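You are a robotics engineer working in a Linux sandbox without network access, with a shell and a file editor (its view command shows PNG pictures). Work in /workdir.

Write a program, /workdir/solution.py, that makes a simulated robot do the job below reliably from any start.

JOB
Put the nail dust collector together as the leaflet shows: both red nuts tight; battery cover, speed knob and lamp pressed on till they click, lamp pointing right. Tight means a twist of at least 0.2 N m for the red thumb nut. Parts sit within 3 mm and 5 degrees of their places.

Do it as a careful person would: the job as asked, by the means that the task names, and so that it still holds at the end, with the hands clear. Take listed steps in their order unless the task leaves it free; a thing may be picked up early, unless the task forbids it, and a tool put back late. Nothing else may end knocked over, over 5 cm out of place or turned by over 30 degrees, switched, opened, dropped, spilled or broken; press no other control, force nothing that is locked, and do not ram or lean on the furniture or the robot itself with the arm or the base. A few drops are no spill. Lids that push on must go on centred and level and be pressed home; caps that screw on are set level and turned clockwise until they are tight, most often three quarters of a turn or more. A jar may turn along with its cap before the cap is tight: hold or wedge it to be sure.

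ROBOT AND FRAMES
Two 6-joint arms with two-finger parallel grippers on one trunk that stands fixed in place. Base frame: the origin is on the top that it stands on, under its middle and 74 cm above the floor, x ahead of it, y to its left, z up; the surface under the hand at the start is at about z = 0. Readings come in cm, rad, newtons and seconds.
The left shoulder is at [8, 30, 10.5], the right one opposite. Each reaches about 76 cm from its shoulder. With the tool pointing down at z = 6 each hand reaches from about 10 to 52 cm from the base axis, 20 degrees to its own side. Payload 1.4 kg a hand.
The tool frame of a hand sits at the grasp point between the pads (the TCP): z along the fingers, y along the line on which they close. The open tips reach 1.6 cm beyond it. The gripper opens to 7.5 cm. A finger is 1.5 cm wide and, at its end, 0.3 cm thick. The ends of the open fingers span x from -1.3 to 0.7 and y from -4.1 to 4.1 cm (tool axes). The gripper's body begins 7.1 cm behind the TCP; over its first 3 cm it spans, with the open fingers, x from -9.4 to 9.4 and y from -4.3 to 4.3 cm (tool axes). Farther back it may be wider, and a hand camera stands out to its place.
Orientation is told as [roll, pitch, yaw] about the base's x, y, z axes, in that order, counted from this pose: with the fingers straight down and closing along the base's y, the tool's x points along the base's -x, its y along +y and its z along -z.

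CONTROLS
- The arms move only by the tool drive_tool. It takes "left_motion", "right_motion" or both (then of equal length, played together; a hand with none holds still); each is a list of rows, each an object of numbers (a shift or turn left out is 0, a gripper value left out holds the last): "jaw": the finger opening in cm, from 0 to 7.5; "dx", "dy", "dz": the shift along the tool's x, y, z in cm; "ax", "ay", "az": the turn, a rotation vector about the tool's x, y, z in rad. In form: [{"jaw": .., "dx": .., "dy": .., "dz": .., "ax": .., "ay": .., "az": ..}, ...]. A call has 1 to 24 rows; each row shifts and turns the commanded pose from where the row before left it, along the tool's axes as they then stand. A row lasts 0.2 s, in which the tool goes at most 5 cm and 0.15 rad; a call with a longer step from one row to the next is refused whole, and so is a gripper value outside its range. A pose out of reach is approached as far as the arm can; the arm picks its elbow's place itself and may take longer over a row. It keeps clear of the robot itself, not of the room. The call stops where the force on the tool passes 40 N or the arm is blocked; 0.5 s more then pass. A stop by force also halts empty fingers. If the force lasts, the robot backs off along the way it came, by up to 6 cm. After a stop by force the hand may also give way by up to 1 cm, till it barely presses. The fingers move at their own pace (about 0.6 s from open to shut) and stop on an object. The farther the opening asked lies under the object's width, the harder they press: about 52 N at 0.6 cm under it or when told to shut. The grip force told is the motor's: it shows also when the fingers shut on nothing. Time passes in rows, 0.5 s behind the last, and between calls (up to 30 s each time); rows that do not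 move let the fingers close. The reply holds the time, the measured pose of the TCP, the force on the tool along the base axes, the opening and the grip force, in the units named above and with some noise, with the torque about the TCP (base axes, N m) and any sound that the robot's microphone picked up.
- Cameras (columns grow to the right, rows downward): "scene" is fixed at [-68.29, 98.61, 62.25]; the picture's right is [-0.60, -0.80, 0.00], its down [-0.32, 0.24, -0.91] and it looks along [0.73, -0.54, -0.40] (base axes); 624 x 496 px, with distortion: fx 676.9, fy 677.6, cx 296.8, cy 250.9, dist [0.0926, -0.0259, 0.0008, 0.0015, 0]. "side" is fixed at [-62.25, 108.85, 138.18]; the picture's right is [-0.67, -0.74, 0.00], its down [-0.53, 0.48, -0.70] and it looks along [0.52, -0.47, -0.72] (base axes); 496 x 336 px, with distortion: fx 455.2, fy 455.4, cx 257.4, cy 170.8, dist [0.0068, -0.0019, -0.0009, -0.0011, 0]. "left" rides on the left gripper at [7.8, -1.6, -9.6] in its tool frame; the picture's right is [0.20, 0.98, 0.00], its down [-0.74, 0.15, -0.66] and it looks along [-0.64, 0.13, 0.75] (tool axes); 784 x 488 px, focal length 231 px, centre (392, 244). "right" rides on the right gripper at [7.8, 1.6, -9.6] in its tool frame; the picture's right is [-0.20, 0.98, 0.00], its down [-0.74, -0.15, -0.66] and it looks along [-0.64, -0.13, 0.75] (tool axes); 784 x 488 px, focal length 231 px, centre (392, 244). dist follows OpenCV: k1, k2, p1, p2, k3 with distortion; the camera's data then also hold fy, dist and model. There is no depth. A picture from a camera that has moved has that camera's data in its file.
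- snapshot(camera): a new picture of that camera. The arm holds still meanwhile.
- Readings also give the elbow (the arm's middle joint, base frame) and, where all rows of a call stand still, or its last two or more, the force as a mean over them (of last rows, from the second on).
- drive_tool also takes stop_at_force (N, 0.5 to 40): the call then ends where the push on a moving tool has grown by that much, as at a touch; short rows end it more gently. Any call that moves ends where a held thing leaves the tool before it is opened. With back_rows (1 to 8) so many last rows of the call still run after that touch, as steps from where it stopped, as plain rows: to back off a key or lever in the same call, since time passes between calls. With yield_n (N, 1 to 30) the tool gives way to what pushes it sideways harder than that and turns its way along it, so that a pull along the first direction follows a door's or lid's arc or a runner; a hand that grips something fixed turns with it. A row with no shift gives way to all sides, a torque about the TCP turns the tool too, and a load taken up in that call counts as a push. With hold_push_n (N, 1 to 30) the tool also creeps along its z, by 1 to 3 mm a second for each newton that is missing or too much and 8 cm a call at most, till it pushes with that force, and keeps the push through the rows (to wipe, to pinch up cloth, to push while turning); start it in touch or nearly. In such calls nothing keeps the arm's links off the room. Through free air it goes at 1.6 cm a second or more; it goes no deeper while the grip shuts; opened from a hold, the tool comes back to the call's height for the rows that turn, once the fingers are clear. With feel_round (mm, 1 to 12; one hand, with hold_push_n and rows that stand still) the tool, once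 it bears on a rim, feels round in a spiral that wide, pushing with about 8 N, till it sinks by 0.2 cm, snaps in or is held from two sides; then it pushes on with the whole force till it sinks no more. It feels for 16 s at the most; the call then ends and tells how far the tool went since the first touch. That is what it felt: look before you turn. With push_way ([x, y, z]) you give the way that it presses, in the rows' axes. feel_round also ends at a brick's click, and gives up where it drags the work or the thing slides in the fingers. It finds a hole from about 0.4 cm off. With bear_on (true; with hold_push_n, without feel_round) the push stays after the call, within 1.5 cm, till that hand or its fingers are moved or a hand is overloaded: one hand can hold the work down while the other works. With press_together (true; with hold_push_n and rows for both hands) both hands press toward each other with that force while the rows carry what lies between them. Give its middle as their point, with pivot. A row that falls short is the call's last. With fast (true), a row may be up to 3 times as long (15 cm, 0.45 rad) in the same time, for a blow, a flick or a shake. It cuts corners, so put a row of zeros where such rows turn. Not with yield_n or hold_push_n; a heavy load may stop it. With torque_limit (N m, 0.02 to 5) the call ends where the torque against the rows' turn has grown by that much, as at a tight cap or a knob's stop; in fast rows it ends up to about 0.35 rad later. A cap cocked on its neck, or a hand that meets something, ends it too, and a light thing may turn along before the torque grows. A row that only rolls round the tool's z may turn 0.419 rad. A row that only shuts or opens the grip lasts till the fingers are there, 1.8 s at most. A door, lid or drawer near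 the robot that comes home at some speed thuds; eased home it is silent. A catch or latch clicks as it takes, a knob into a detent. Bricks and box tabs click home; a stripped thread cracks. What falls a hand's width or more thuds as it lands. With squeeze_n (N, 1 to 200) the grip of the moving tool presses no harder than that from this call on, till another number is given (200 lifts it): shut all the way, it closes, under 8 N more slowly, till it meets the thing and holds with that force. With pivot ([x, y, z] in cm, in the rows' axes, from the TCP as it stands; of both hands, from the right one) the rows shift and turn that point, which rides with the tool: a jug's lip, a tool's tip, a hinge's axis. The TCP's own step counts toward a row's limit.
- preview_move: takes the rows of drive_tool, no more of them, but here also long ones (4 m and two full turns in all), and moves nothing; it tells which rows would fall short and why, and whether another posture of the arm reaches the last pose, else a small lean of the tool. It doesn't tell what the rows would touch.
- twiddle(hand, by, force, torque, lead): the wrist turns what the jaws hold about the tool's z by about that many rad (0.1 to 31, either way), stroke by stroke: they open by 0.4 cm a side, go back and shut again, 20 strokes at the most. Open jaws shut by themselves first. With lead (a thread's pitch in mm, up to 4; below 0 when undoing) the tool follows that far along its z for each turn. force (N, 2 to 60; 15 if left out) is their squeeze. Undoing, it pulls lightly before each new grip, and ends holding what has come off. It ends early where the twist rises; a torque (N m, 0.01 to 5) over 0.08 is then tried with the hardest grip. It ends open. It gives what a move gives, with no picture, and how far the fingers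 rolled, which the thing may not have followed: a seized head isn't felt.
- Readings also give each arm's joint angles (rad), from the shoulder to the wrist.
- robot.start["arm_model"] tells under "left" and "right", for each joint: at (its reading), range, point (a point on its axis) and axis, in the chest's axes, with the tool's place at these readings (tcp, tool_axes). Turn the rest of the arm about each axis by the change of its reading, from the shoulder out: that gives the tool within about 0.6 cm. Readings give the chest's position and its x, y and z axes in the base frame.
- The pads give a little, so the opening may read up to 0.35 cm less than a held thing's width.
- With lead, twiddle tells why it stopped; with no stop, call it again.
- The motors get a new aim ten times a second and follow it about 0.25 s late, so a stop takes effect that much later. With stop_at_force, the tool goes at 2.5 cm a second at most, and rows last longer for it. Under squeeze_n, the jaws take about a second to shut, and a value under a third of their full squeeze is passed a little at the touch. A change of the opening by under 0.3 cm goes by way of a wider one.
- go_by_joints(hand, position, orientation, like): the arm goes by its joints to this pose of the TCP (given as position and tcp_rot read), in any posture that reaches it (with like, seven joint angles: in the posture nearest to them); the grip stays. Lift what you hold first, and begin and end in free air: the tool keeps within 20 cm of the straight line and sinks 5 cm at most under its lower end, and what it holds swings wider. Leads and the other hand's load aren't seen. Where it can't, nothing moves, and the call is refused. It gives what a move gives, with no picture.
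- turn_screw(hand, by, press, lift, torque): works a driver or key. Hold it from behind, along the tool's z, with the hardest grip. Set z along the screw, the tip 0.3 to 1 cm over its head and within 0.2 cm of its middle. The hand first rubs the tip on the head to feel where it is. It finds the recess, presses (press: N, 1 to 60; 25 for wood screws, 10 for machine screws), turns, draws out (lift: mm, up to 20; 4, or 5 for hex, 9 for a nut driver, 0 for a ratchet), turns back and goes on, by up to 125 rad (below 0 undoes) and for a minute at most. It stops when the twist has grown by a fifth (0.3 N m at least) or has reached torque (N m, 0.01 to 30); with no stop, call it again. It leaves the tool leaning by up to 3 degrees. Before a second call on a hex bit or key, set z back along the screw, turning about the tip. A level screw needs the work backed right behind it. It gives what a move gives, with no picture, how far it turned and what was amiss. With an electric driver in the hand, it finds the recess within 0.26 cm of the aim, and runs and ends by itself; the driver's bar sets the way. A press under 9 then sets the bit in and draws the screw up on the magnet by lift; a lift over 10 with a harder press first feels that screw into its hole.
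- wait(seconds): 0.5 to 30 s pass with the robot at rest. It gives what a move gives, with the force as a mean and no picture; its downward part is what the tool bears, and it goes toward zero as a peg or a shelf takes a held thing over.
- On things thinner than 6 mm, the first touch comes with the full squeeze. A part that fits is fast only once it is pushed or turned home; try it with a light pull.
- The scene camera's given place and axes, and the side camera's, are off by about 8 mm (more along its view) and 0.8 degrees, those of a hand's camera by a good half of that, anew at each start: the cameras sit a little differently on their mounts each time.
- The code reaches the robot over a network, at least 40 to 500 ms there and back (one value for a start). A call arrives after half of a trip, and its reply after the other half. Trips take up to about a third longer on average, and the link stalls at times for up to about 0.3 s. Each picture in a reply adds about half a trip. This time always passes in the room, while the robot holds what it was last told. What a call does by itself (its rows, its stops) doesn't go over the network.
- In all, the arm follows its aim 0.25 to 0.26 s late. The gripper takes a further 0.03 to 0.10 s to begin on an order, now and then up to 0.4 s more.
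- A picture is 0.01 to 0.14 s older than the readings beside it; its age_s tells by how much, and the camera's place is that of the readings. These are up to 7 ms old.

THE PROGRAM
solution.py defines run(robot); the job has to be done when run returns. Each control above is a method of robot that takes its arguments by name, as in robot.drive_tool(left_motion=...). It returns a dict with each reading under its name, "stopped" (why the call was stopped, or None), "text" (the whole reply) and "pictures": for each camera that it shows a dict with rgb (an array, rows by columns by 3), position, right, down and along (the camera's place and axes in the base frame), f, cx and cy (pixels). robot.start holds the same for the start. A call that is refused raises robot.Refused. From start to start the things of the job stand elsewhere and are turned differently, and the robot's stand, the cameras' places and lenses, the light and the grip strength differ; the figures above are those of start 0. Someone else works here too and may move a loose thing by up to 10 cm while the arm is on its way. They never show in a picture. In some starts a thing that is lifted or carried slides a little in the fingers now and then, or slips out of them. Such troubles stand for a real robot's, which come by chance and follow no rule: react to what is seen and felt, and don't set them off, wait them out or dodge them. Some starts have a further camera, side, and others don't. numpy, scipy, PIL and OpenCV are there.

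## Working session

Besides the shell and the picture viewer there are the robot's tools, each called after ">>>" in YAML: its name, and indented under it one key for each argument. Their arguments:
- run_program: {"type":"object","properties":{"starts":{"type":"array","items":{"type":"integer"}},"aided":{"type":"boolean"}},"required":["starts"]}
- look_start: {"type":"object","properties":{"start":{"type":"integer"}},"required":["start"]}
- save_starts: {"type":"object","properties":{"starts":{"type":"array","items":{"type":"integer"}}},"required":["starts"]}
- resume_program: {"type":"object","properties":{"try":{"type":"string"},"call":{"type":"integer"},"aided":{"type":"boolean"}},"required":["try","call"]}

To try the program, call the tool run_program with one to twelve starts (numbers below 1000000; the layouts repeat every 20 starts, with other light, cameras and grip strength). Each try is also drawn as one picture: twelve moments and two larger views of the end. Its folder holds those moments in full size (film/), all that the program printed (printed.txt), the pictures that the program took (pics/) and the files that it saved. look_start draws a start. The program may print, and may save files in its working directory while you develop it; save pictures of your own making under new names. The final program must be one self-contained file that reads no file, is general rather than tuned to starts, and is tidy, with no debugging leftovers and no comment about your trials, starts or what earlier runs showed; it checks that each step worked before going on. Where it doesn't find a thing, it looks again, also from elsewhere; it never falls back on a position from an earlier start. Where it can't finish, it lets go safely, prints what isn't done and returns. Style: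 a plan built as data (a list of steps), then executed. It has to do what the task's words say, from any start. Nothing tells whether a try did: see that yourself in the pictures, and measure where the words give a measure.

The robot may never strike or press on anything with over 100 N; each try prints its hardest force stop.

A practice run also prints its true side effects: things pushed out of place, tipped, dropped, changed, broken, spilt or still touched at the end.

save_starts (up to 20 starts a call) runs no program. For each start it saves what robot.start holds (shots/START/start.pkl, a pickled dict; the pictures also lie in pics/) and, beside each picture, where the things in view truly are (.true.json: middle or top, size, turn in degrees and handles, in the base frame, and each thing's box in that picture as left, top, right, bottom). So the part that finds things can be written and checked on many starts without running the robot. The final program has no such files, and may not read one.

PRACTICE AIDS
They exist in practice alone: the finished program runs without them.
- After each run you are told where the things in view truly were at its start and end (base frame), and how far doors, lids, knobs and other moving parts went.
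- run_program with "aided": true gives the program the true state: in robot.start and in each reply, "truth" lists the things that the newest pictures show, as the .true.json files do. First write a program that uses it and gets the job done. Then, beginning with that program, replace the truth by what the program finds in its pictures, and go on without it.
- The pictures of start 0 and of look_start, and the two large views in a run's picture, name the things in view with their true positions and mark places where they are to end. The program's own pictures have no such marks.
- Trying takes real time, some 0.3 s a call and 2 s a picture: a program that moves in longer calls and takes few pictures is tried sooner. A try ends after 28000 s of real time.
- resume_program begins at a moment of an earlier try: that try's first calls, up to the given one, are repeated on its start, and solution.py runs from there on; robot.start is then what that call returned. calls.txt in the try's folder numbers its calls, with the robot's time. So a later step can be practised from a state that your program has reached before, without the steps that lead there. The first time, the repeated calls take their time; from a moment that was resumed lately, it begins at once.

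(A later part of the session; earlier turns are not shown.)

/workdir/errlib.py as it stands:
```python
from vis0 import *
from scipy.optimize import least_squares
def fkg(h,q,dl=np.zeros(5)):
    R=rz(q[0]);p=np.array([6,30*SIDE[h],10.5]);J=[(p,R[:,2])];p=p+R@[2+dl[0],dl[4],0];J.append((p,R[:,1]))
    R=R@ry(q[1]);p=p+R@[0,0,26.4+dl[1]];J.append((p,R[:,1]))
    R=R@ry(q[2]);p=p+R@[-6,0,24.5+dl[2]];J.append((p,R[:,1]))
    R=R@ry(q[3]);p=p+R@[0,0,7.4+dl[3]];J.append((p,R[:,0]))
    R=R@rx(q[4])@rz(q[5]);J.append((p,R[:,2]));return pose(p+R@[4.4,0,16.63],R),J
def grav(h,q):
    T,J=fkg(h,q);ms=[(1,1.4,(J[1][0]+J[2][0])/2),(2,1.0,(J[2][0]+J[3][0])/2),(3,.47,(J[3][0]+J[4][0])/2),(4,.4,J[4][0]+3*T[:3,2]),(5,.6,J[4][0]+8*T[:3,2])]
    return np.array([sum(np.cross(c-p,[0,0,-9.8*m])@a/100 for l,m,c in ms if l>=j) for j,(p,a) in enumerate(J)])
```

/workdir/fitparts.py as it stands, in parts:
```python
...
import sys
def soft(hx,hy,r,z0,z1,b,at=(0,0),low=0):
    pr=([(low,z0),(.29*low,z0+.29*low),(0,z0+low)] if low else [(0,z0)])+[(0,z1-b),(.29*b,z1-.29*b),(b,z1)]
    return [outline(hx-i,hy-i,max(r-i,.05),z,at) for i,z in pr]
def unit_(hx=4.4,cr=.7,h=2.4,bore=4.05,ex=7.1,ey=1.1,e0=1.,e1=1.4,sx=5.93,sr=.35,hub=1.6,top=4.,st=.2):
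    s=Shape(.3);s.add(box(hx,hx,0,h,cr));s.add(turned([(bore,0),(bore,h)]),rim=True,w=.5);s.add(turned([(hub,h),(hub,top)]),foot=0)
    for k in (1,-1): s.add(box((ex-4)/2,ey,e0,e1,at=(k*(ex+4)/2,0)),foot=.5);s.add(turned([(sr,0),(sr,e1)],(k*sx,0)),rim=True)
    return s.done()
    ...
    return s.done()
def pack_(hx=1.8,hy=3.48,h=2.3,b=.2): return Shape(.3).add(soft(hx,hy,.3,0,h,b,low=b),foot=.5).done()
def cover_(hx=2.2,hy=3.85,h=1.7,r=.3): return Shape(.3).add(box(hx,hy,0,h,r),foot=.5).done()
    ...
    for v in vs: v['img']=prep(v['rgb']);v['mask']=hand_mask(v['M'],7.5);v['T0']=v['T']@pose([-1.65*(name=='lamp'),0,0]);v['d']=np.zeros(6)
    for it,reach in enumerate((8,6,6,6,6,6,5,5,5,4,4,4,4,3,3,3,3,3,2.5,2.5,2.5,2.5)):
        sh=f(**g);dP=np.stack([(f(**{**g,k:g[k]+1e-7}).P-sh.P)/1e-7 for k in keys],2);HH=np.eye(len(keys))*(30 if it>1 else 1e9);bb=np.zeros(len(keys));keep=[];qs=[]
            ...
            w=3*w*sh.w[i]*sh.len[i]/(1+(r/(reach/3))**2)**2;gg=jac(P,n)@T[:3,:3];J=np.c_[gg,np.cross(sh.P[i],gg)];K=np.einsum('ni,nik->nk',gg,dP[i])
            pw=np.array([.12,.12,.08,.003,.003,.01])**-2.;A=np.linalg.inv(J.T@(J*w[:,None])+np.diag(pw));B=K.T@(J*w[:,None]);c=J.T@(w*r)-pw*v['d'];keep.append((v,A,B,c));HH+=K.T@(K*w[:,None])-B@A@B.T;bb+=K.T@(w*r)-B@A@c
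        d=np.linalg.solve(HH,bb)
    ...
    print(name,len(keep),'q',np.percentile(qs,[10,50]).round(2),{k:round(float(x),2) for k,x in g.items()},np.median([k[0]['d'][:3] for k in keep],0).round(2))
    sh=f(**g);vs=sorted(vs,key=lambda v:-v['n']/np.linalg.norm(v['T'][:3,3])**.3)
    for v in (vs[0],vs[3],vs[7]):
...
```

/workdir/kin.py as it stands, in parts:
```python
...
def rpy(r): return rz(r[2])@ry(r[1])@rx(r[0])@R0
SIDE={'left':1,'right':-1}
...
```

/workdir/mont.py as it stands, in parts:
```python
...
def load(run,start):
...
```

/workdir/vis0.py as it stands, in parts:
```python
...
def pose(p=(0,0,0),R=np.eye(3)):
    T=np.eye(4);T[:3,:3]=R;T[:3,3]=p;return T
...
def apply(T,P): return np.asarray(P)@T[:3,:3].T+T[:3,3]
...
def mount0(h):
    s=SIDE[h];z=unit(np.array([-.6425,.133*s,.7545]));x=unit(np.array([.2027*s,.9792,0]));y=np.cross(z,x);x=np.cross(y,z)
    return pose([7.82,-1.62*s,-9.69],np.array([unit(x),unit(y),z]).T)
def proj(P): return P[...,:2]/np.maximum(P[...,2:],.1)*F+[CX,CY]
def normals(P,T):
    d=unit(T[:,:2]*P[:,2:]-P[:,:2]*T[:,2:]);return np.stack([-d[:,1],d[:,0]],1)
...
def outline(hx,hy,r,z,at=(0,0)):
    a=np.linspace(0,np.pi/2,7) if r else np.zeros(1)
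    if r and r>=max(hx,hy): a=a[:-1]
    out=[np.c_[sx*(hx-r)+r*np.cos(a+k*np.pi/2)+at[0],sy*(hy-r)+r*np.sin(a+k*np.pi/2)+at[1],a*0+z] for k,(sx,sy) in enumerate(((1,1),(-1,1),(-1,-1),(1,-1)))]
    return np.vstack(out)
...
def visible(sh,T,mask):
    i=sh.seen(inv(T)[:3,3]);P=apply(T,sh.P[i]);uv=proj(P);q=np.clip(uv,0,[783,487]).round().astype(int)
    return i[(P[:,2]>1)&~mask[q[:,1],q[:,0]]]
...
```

View /workdir/v/a.png

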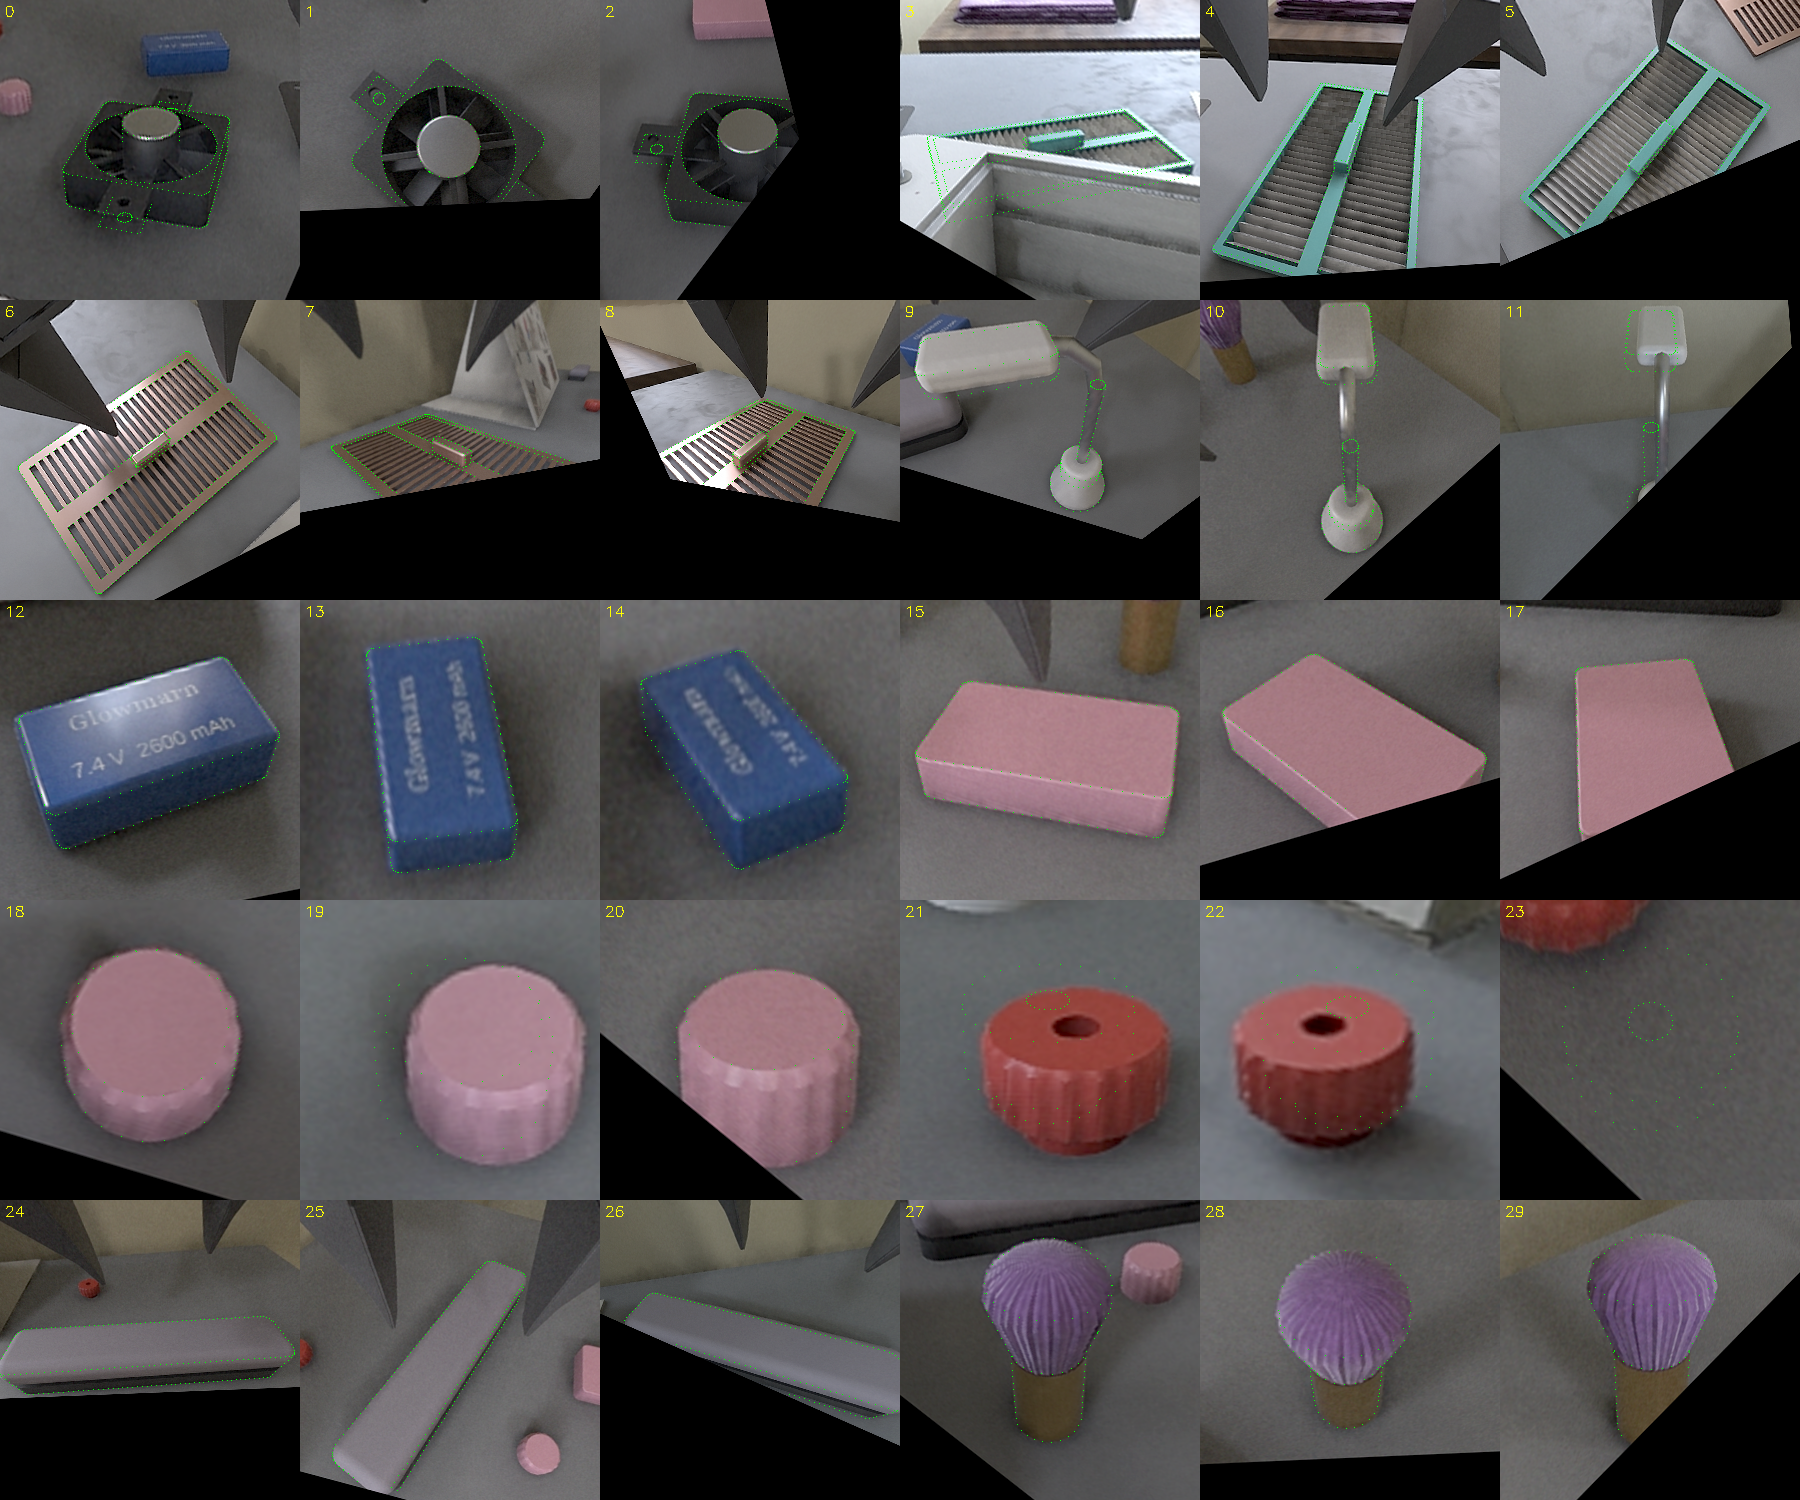

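```bash
cd /workdir; python3 - <<'E'
s=open('fitparts.py').read()
s=s.replace("e0=1.,e1=1.4","e0=2.1,e1=2.48").replace("hub=1.6","hub=1.78")
a=s.index("def soft");b=s.index("def unit_")
s=s[:a]+'''def soft(hx,hy,r,z0,z1,b,at=(0,0),low=0):
    arc=[(1-np.cos(a),1-np.sin(a)) for a in np.linspace(0,np.pi/2,4)]
    pr=([(low*i,z0+low*j) for i,j in arc[::-1]] if low else [(0,z0)])+[(b*i,z1-b*j) for i,j in arc]
    return [outline(hx-i,hy-i,max(r-i,.05),z,at) for i,z in pr]
'''+s[b:]
s=s.replace("def pack_(hx=1.8,hy=3.48,h=2.3,b=.2)","def pack_(hx=1.8,hy=3.48,h=2.3,b=.2,low=.2)").replace("low=b","low=low")
s=s.replace("    for it,reach in","""    sh=f(**g);GR=np.mgrid[-.9:.91:.06,-.9:.91:.06,0:1].reshape(3,-1).T
    for v in vs:
        T=v['T0'];i=visible(sh,T,v['mask']);v['sh']=np.zeros(3)
        if len(i)<20: continue
        P=apply(T,sh.P[i]);n=normals(P,sh.T[i]@T[:3,:3].T);e=cv2.GaussianBlur(v['img'],(0,0),1.2);m=proj(P[None]+(GR@T[:3,:3].T)[:,None]).astype(np.float32)
        a=np.linalg.norm(cv2.remap(cv2.Sobel(e,-1,1,0),m,None,1)*n[:,:1]+cv2.remap(cv2.Sobel(e,-1,0,1),m,None,1)*n[:,1:],axis=2);v['sh']=GR[((a/(a+30))@(sh.w[i]*sh.len[i])).argmax()];v['T0']=T@pose(v['sh'])
    for it,reach in""").replace("(8,6,6,6,6,6,5","(5,5,5,5,5,5,5").replace("[.12,.12,.08","[.2,.2,.1")
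s=s.replace("    sh=f(**g);vs=sorted","    print('   shift',np.percentile([np.linalg.norm(k[0]['sh']+k[0]['d'][:3]) for k,q in zip(keep,qs) if q>.5],[20,50,80,100]).round(2))\n    for k,q in zip(keep,qs): k[0]['n']*=q>.4\n    sh=f(**g);vs=sorted")
open('fitparts.py','w').write(s)
E
python3 fitparts.py unit lamp pack knob nut rest; python3 -c "
from partviews import *
for st in (9,18,11):
  for p in load(6,st)[0]:
    h=p['cam'];r=p['read'];T=pose(r[h+'_position'],rpy(r[h+'_tcp_rot']));d=apply(inv(T),p['position'])-mount0(h)[:3,3]
    if np.linalg.norm(d)>.17: print(st,h,p['of']['name'],d.round(2),p['age_s'])
  for h in SIDE:
    D=np.array([apply(inv(pose(p['read'][h+'_position'],rpy(p['read'][h+'_tcp_rot']))),p['position']) for p in load(4,st)[0] if p['cam']==h]);print(st,h,D.mean(0).round(3),D.std(0).round(3))
" | tail -20
```

```text
unit 19 q [0.62 0.68] {'hx': 4.39, 'cr': 0.62, 'h': 2.43, 'bore': 4.13, 'ex': 7.03, 'ey': 1.19, 'e0': 2.06, 'e1': 2.44, 'sx': 5.96, 'sr': 0.36, 'hub': 1.79, 'top': 3.91, 'st': 0.2} [-0.   -0.    0.01]
   shift [0.11 0.15 0.51 0.76]
lamp 17 q [0.42 0.58] {'r0': 1.72, 'z0': 0.42, 'r1': 1.11, 'z1': 2.09, 'z2': 2.8, 'nr': 0.28, 'x0': 1.62, 'x1': 5.12, 'hy': 0.92, 'h0': 9.01, 'h1': 9.8, 'tilt': 0.0} [-0.02 -0.    0.  ]
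   shift [0.14 0.27 0.38 0.86]
pack 30 q [0.53 0.74] {'hx': 1.84, 'hy': 3.43, 'h': 2.56, 'b': 0.56, 'low': 0.43} [ 0.02 -0.04 -0.01]
   shift [0.2  0.37 0.69 0.82]
knob 12 q [0.76 0.8 ] {'r': 1.3, 'h': 1.72, 'b': 0.19, 'bz': 0.37} [-0.01 -0.   -0.02]
   shift [0.21 0.26 0.36 0.68]
nut 44 q [0.12 0.7 ] {'r': 1.22, 'h': 1.6, 'z': 0.5, 'c': 0.8, 'o': 0.32} [ 0.01 -0.01 -0.  ]
   shift [0.22 0.32 0.72 0.91]
rest 21 q [0.67 0.77] {'hx': 10.77, 'hy': 2.23, 'r': 0.96, 'z': 1.11, 'cx': 10.91, 'cy': 2.34, 'cr': 1.07, 'h': 3.38, 'b': 0.82} [-0.02 -0.05 -0.04]
   shift [0.21 0.41 0.59 0.86]
9 right red thumb nut [-0.04  0.16  0.11] 0.116
9 right red thumb nut [ 0.11 -0.17  0.25] 0.098
9 right red thumb nut [ 0.17 -0.14  0.2 ] 0.123
9 right red thumb nut [-0.42  0.07 -0.09] 0.109
9 left [ 7.863 -1.624 -9.676] [0.048 0.07  0.031]
9 right [ 7.786  1.636 -9.701] [0.034 0.032 0.023]
18 left metal grille [-0.12  0.01  0.16] 0.028
18 right wrist rest [-0.38  0.13 -0.23] 0.041
18 right wrist rest [0.13 0.02 0.14] 0.045
18 right clip-on lamp [-0.   -0.07  0.34] 0.019
18 left [ 7.791 -1.641 -9.617] [0.035 0.055 0.021]
18 right [ 7.802  1.617 -9.689] [0.034 0.027 0.024]
11 left metal grille [ 0.06 -0.1   0.12] 0.117
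11 left metal grille [-0.14 -0.07  0.13] 0.103
11 left [ 7.807 -1.598 -9.638] [0.063 0.043 0.033]
11 right [ 7.796  1.628 -9.681] [0.031 0.041 0.021]
```

View /workdir/v/a.png

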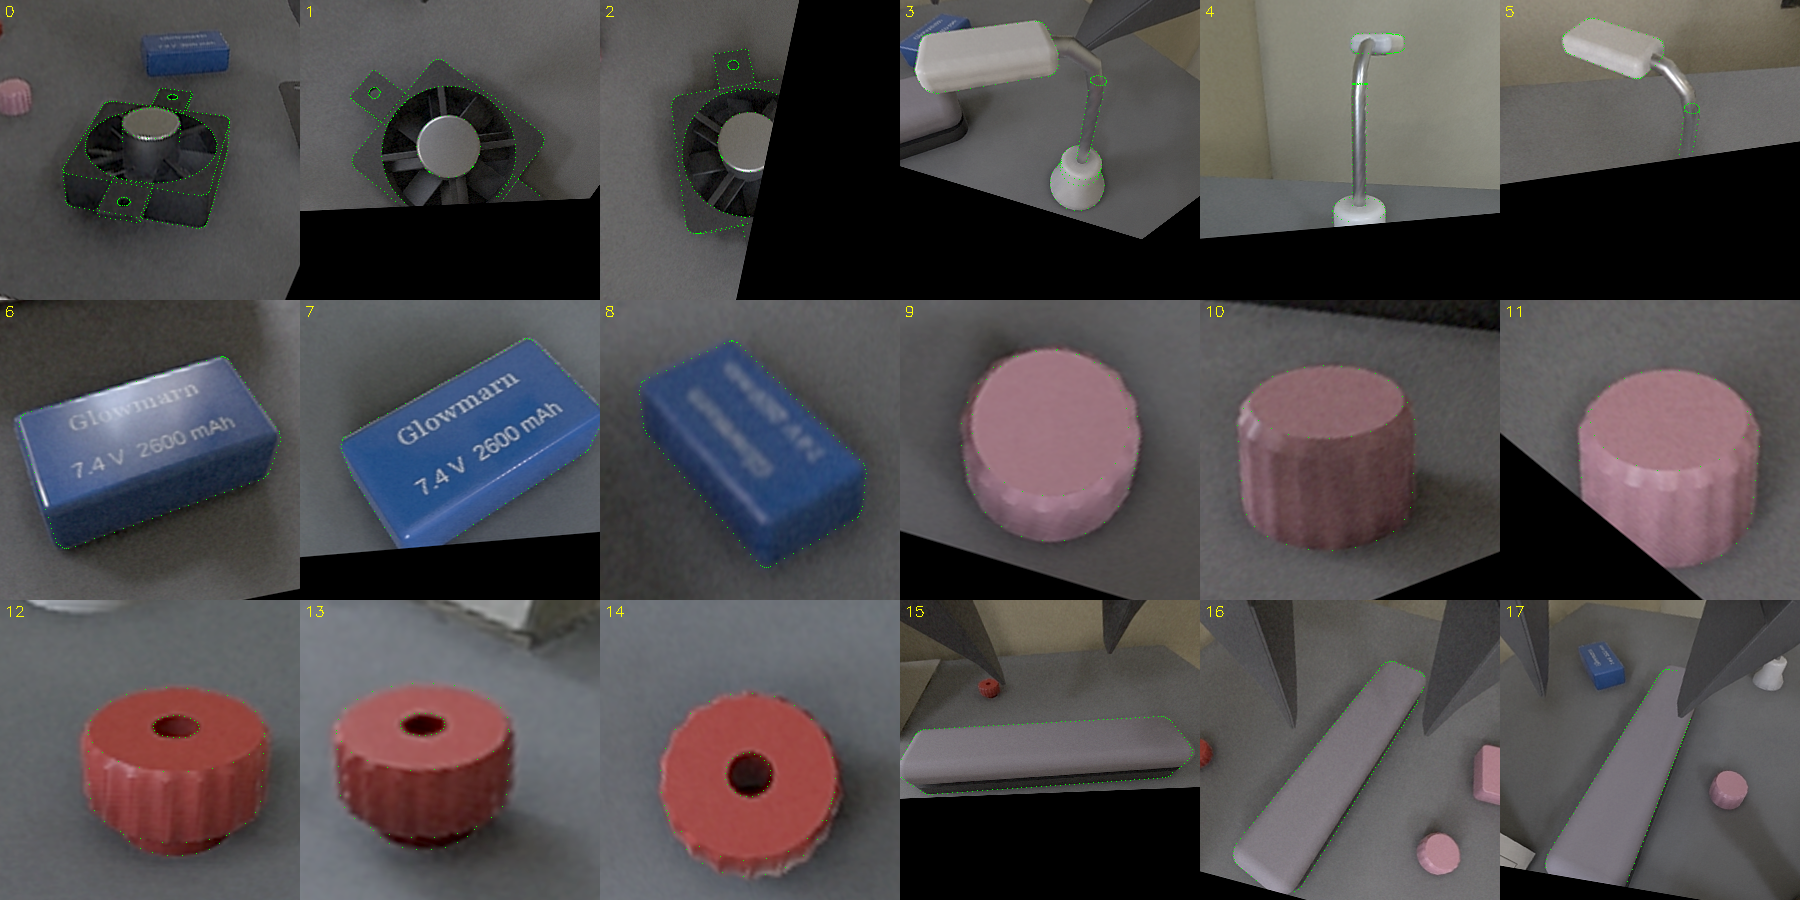

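```bash
cd /workdir && ls -la && cat kin.py && cat xlib.py && cat vis0.py
```

```text
total 201700
drwxr-xr-x  8 agent agent      4096 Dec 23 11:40 .
drwxr-xr-x 22 root  root       4096 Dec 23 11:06 ..
-rw-r--r--  1 agent agent      1087 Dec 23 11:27 calX.pkl
-rw-r--r--  1 agent agent       745 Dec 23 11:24 errlib.py
-rw-r--r--  1 agent agent      1713 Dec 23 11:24 errm.py
-rw-r--r--  1 agent agent      1806 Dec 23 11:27 errm2.py
-rw-r--r--  1 agent agent      3378 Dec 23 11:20 fitgrip.py
-rw-r--r--  1 agent agent      4411 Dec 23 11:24 fithouse.py
-rw-r--r--  1 agent agent      5494 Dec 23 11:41 fitparts.py
-rw-r--r--  1 agent agent      7807 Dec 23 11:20 grip.pkl
-rw-r--r--  1 agent agent      1404 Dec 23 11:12 kin.py
-rw-r--r--  1 agent agent      1157 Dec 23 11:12 kin0.py
-rw-r--r--  1 agent agent      2037 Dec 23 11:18 mont.py
-rw-r--r--  1 agent agent      1957 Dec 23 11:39 partviews.py
drwxr-xr-x  2 agent agent      4096 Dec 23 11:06 pics
-rw-r--r--  1 agent agent 204406381 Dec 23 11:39 pv.pkl
drwxr-xr-x 11 agent agent      4096 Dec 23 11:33 runs
drwxr-xr-x 22 agent agent      4096 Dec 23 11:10 shots
-rw-r--r--  1 agent agent      5163 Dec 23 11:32 solution.py
drwxr-xr-x  2 agent agent      4096 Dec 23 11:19 src
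drwxr-xr-x  3 agent agent      4096 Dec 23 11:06 start0
drwxr-xr-x  2 agent agent      4096 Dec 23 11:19 v
-rw-r--r--  1 agent agent    956361 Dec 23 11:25 views.pkl
-rw-r--r--  1 agent agent   1049068 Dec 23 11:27 views2.pkl
-rw-r--r--  1 agent agent      5098 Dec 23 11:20 vis0.py
-rw-r--r--  1 agent agent      1823 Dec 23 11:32 x1.py
-rw-r--r--  1 agent agent      1936 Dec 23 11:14 xlib.py
import numpy as np
from scipy.spatial.transform import Rotation as Rot
R0=np.diag([-1.,1.,-1.])
def rx(a): c,s=np.cos(a),np.sin(a); return np.array([[1,0,0],[0,c,-s],[0,s,c]])
def ry(a): c,s=np.cos(a),np.sin(a); return np.array([[c,0,s],[0,1,0],[-s,0,c]])
def rz(a): c,s=np.cos(a),np.sin(a); return np.array([[c,-s,0],[s,c,0],[0,0,1]])
def rpy(r): return rz(r[2])@ry(r[1])@rx(r[0])@R0
SIDE={'left':1,'right':-1}
LO=np.array([-2.58,-1.535,0.035,-1.535,-1.535,-2.059]);HI=np.array([2.58,2.059,3.054,1.535,1.535,2.059])
def fk(h,q):
    R=rz(q[0]);p=np.array([6,30*SIDE[h],10.5])+R@[2,0,0]
    R=R@ry(q[1]);p=p+R@[0,0,26.4]
    R=R@ry(q[2]);p=p+R@[-6,0,24.5]
    R=R@ry(q[3]);p=p+R@[0,0,7.4]
    R=R@rx(q[4])@rz(q[5]);return p+R@[4.4,0,16.63],R
def ik(h,p,R):
    W=p-R@[4.4,0,16.63]-[6,30*SIDE[h],10.5]
    q1=np.arctan2(W[1],W[0]);M=rz(-q1)@R
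    q5=np.arcsin(-M[1,2]);a=np.arctan2(M[0,2],M[2,2])%(2*np.pi);q6=np.arctan2(M[1,0],M[1,1])
    x=np.hypot(W[0],W[1])-2-7.4*np.sin(a);z=W[2]-7.4*np.cos(a)
    L1=26.4;L2=np.hypot(6,24.5);c=(x*x+z*z-L1*L1-L2*L2)/(2*L1*L2)
    if abs(c)>1: return None
    e=np.arccos(c);q2=np.arctan2(x,z)-np.arctan2(L2*np.sin(e),L1+L2*c);q3=e+np.arctan2(6,24.5)
    return np.array([q1,q2,q3,a-q2-q3,q5,q6])
def margin(q): return -9 if q is None else min((q-LO).min(),(HI-q).min())
def qread(h,j):
    s=-SIDE[h];return np.array([s*j[0],j[1],j[3],j[4],s*(j[5]-np.pi/2),s*j[6]])
import cv2, pickle, time
class X:
    def __init__(s,robot):
        s.r=robot; s.last=robot.start; s.log=[]
        s.cmd={h:s.pose(h) for h in SIDE}
    def pose(s,h): return np.array(s.last[h+'_position'],float), rpy(s.last[h+'_tcp_rot'])
    def call(s,name,**k):
        o=getattr(s.r,name)(**k)
        if 'left_position' in o: s.last=o
        s.log.append((name,k,o,dict(s.cmd))); return o
    def go(s,h,p,e,jaw=None,joint=True,hold=0,**k):
        p=np.array(p,float);R=rpy(e) if np.ndim(e)==1 else e
        p0,Ra=s.cmd[h]; q0=ik(h,p0,Ra);q1=ik(h,p,R)
        if margin(q1)<0.02: print('unreachable',p,q1); return
        rv=Rot.from_matrix(Ra.T@R).as_rotvec()
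        n=int(max(1,np.ceil(np.linalg.norm(p-p0)/2.5),np.ceil(np.linalg.norm(rv)/.1),np.ceil(abs(q1-q0).max()/.1)))
        rows=[];pa,A=p0,Ra
        for i in range(1,n+1):
            pb,B=fk(h,q0+(q1-q0)*i/n) if joint else (p0+(p-p0)*i/n,Ra@Rot.from_rotvec(rv*i/n).as_matrix())
            rows.append(dict(zip(('dx','dy','dz','ax','ay','az'),map(float,[*(A.T@(pb-pa)),*Rot.from_matrix(A.T@B).as_rotvec()]))))
            pa,A=pb,B
        if jaw is not None: rows[0]['jaw']=jaw
        rows+=[{}]*hold
        s.cmd[h]=(p,R)
        for i in range(0,len(rows),24):
            o=s.call('drive_tool',**{h+'_motion':rows[i:i+24]},**k)
        s.report(h,o); return o
    def report(s,h,o):
        p,R=s.cmd[h];q,Q=s.pose(h)
        extra=[l for l in o['text'].split('\n') if not l.startswith(('left_','right_','chest','t:')) and 'joints allow' not in l]
        print(h,p.round(1),'err',(q-p).round(2),np.degrees(Rot.from_matrix(Q@R.T).as_rotvec()).round(1),'F',o[h+'_force'],o[h+'_ft_torque'],'gap',o[h+'_finger_gap'],o[h+'_gripper_force'],o['stopped'],'t',o['t'],extra or '')
    def snap(s,c): return s.call('snapshot',camera=c)
    def save(s):
        pickle.dump(s.log,open("log.pkl","wb")); pickle.dump(s.r.start,open("start.pkl","wb")); print(" "*2500)
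import numpy as np, cv2
from kin import *
F=230.6;CX=391.5;CY=243.5
def pose(p=(0,0,0),R=np.eye(3)):
    T=np.eye(4);T[:3,:3]=R;T[:3,3]=p;return T
def inv(T): return pose(-T[:3,:3].T@T[:3,3],T[:3,:3].T)
def apply(T,P): return np.asarray(P)@T[:3,:3].T+T[:3,3]
def exp6(v): return pose(v[:3],cv2.Rodrigues(np.array(v[3:],float))[0])
def log6(T): return np.r_[T[:3,3],Rot.from_matrix(T[:3,:3]).as_rotvec()]
def unit(v): return v/(np.linalg.norm(v,axis=-1,keepdims=True)+1e-12)
def mount0(h):
    s=SIDE[h];z=unit(np.array([-.6425,.133*s,.7545]));x=unit(np.array([.2027*s,.9792,0]));y=np.cross(z,x);x=np.cross(y,z)
    return pose([7.82,-1.62*s,-9.69],np.array([unit(x),unit(y),z]).T)
def proj(P): return P[...,:2]/np.maximum(P[...,2:],.1)*F+[CX,CY]
def normals(P,T):
    d=unit(T[:,:2]*P[:,2:]-P[:,:2]*T[:,2:]);return np.stack([-d[:,1],d[:,0]],1)
def jac(P,n):
    """d(n.uv)/dP"""
    z=P[:,2:];return np.c_[n*F/z,-(n*P[:,:2]).sum(1,keepdims=True)*F/z**2]
def prep(rgb): return cv2.GaussianBlur(rgb.astype(np.float32),(0,0),.7)
def search(img,uv,n,reach):
    s=np.arange(-reach-1,reach+1.01,.5);t=np.stack([n[:,1],-n[:,0]],1);prof=0
    for k in (-1.3,0,1.3):
        m=((uv+k*t)[:,None]+s[None,:,None]*n[:,None]).astype(np.float32)
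        prof=prof+cv2.remap(img,m,None,cv2.INTER_LINEAR,borderMode=cv2.BORDER_REPLICATE).astype(np.float32)/3
    g=np.linalg.norm(prof[:,2:]-prof[:,:-2],axis=2)/1.73;lev=prof[:,2:-2].mean(2)
    a,b,c=g[:,:-2],g[:,1:-1],g[:,2:]
    off=s[2:-2]+.25*(a-c)/np.minimum(a-2*b+c,-1e-6)
    st=np.where((b>a)&(b>=c),b/(1.5+.02*lev),0)
    sc=st/(st+2)*np.exp(-(s[2:-2]/reach)**2)
    i=sc.argmax(1);r=np.arange(len(i));st=st[r,i]
    return np.where(st>0,off[r,i],0),st**2/(st**2+2)
from scipy.spatial import ConvexHull
def outline(hx,hy,r,z,at=(0,0)):
    a=np.linspace(0,np.pi/2,7) if r else np.zeros(1)
    if r and r>=max(hx,hy): a=a[:-1]
    out=[np.c_[sx*(hx-r)+r*np.cos(a+k*np.pi/2)+at[0],sy*(hy-r)+r*np.sin(a+k*np.pi/2)+at[1],a*0+z] for k,(sx,sy) in enumerate(((1,1),(-1,1),(-1,-1),(1,-1)))]
    return np.vstack(out)
def box(hx,hy,z0,z1,r=0,at=(0,0)): return [outline(hx,hy,r,z,at) for z in (z0,z1)]
def turned(prof,at=(0,0)): return [outline(r,r,r,z,at) for r,z in prof]
class Shape:
    def __init__(s,step=.4): s.rows=[];s.solids=[];s.step=step
    def edge(s,a,b,n1,n2,w=1,kind=None):
        a=np.array(a,float);b=np.array(b,float);L=np.linalg.norm(b-a);k=max(1,int(L/s.step+.4321))
        if kind is None: kind=0 if np.dot(n1,n2)>.75 else 1
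        for t in (np.arange(k)+.5)/k: s.rows.append(np.r_[a+t*(b-a),(b-a)/L,n1,n2,kind,w,L/k])
    def solid(s,rings):
        e=ConvexHull(np.vstack(rings)).equations;s.solids.append(e[np.unique(e.round(3),axis=0,return_index=True)[1]])
    def add(s,rings,w=1,foot=.3,solid=True,rim=False):
        G=np.array(rings);Nx=np.roll(G,-1,1)
        N=unit(np.cross(Nx[1:]-G[:-1],G[1:]-Nx[:-1]))
        cap=lambda g:unit(np.cross(g,np.roll(g,-1,0)).sum(0))*np.ones_like(g)
        B=np.array([-cap(G[0]),*N,cap(G[-1])])
        for k in range(len(G)):
            for m in range(G.shape[1]):
                ww=w*(foot if k==0 else 1)
                if ww and (not rim or k==len(G)-1): s.edge(G[k,m],Nx[k,m],B[k,m],B[k+1,m],ww)
                if k and not rim: s.edge(G[k-1,m],G[k,m],B[k,m-1],B[k,m],w)
        if solid and not rim: s.solid(G)
        return s
    def done(s):
        A=np.array(s.rows);s.P,s.T,s.n1,s.n2=A[:,:3],A[:,3:6],A[:,6:9],A[:,9:12];s.kind,s.w,s.len=A[:,12:].T;return s
    def hides(s,eye,P):
        out=np.zeros(len(P),bool);D=eye-P
        for e in s.solids:
            a=P@e[:,:3].T+e[:,3]+.03;b=D@e[:,:3].T;t=-a/np.where(abs(b)<1e-9,1e-9,b)
            out|=np.maximum(np.where(b<0,t,0).max(1),0)<np.minimum(np.where(b>=0,t,1).min(1),1)
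        return out
    def seen(s,eye):
        D=eye-s.P;f1=(D*s.n1).sum(1)>0;f2=(D*s.n2).sum(1)>0
        i=np.flatnonzero(np.where(s.kind>0,f1|f2,f1^f2));return i[~s.hides(eye,s.P[i])]
def hand_mask(M,jaw,grow=4):
    m=np.zeros((488,784),np.uint8)
    lo=np.array([[.46,.26,1.6],[.45,0,1.6],[-.8,0,1.6],[-.8,.26,1.6],[.48,.74,-1.13],[.48,0,-1.13],[-2.8,0,-1.13],[-2.8,.4,-1.13]])
    hi=np.array([*lo[4:],[.48,2.28,-4.8],[.55,2.5,-6.9],[.55,0,-6.9],[-6.9,0,-6.9],[-6.9,2.5,-6.9]])
    parts=[(q+[0,jaw/2,0])*[1,s,1] for q in (lo,hi) for s in (1,-1)]+[np.vstack(box(3.9,4.9,-10,-6.3,at=(-3.3,0))),np.vstack(box(3,3,-14,-7,at=(-4.4,0)))]
    for q in parts: cv2.fillConvexPoly(m,cv2.convexHull(proj(apply(inv(M),q)).round().astype(np.int32)),1)
    m[:2]=m[-2:]=1;m[:,:2]=m[:,-2:]=1
    return cv2.dilate(m,np.ones((2*grow+1,)*2,np.uint8))>0
def visible(sh,T,mask):
    i=sh.seen(inv(T)[:3,3]);P=apply(T,sh.P[i]);uv=proj(P);q=np.clip(uv,0,[783,487]).round().astype(int)
    return i[(P[:,2]>1)&~mask[q[:,1],q[:,0]]]
def overlay(rgb,items,k=2,mask=None):
    im=cv2.resize(rgb[:,:,::-1],None,fx=k,fy=k,interpolation=cv2.INTER_CUBIC);U=[]
    for sh,T in items:
        i=visible(sh,T,mask);uv=proj(apply(T,sh.P[i]));U.append(uv)
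        for u in uv: cv2.circle(im,(int((u[0]+.5)*k),int((u[1]+.5)*k)),1,(0,255,0),-1)
    return im,np.vstack(U)*k
```

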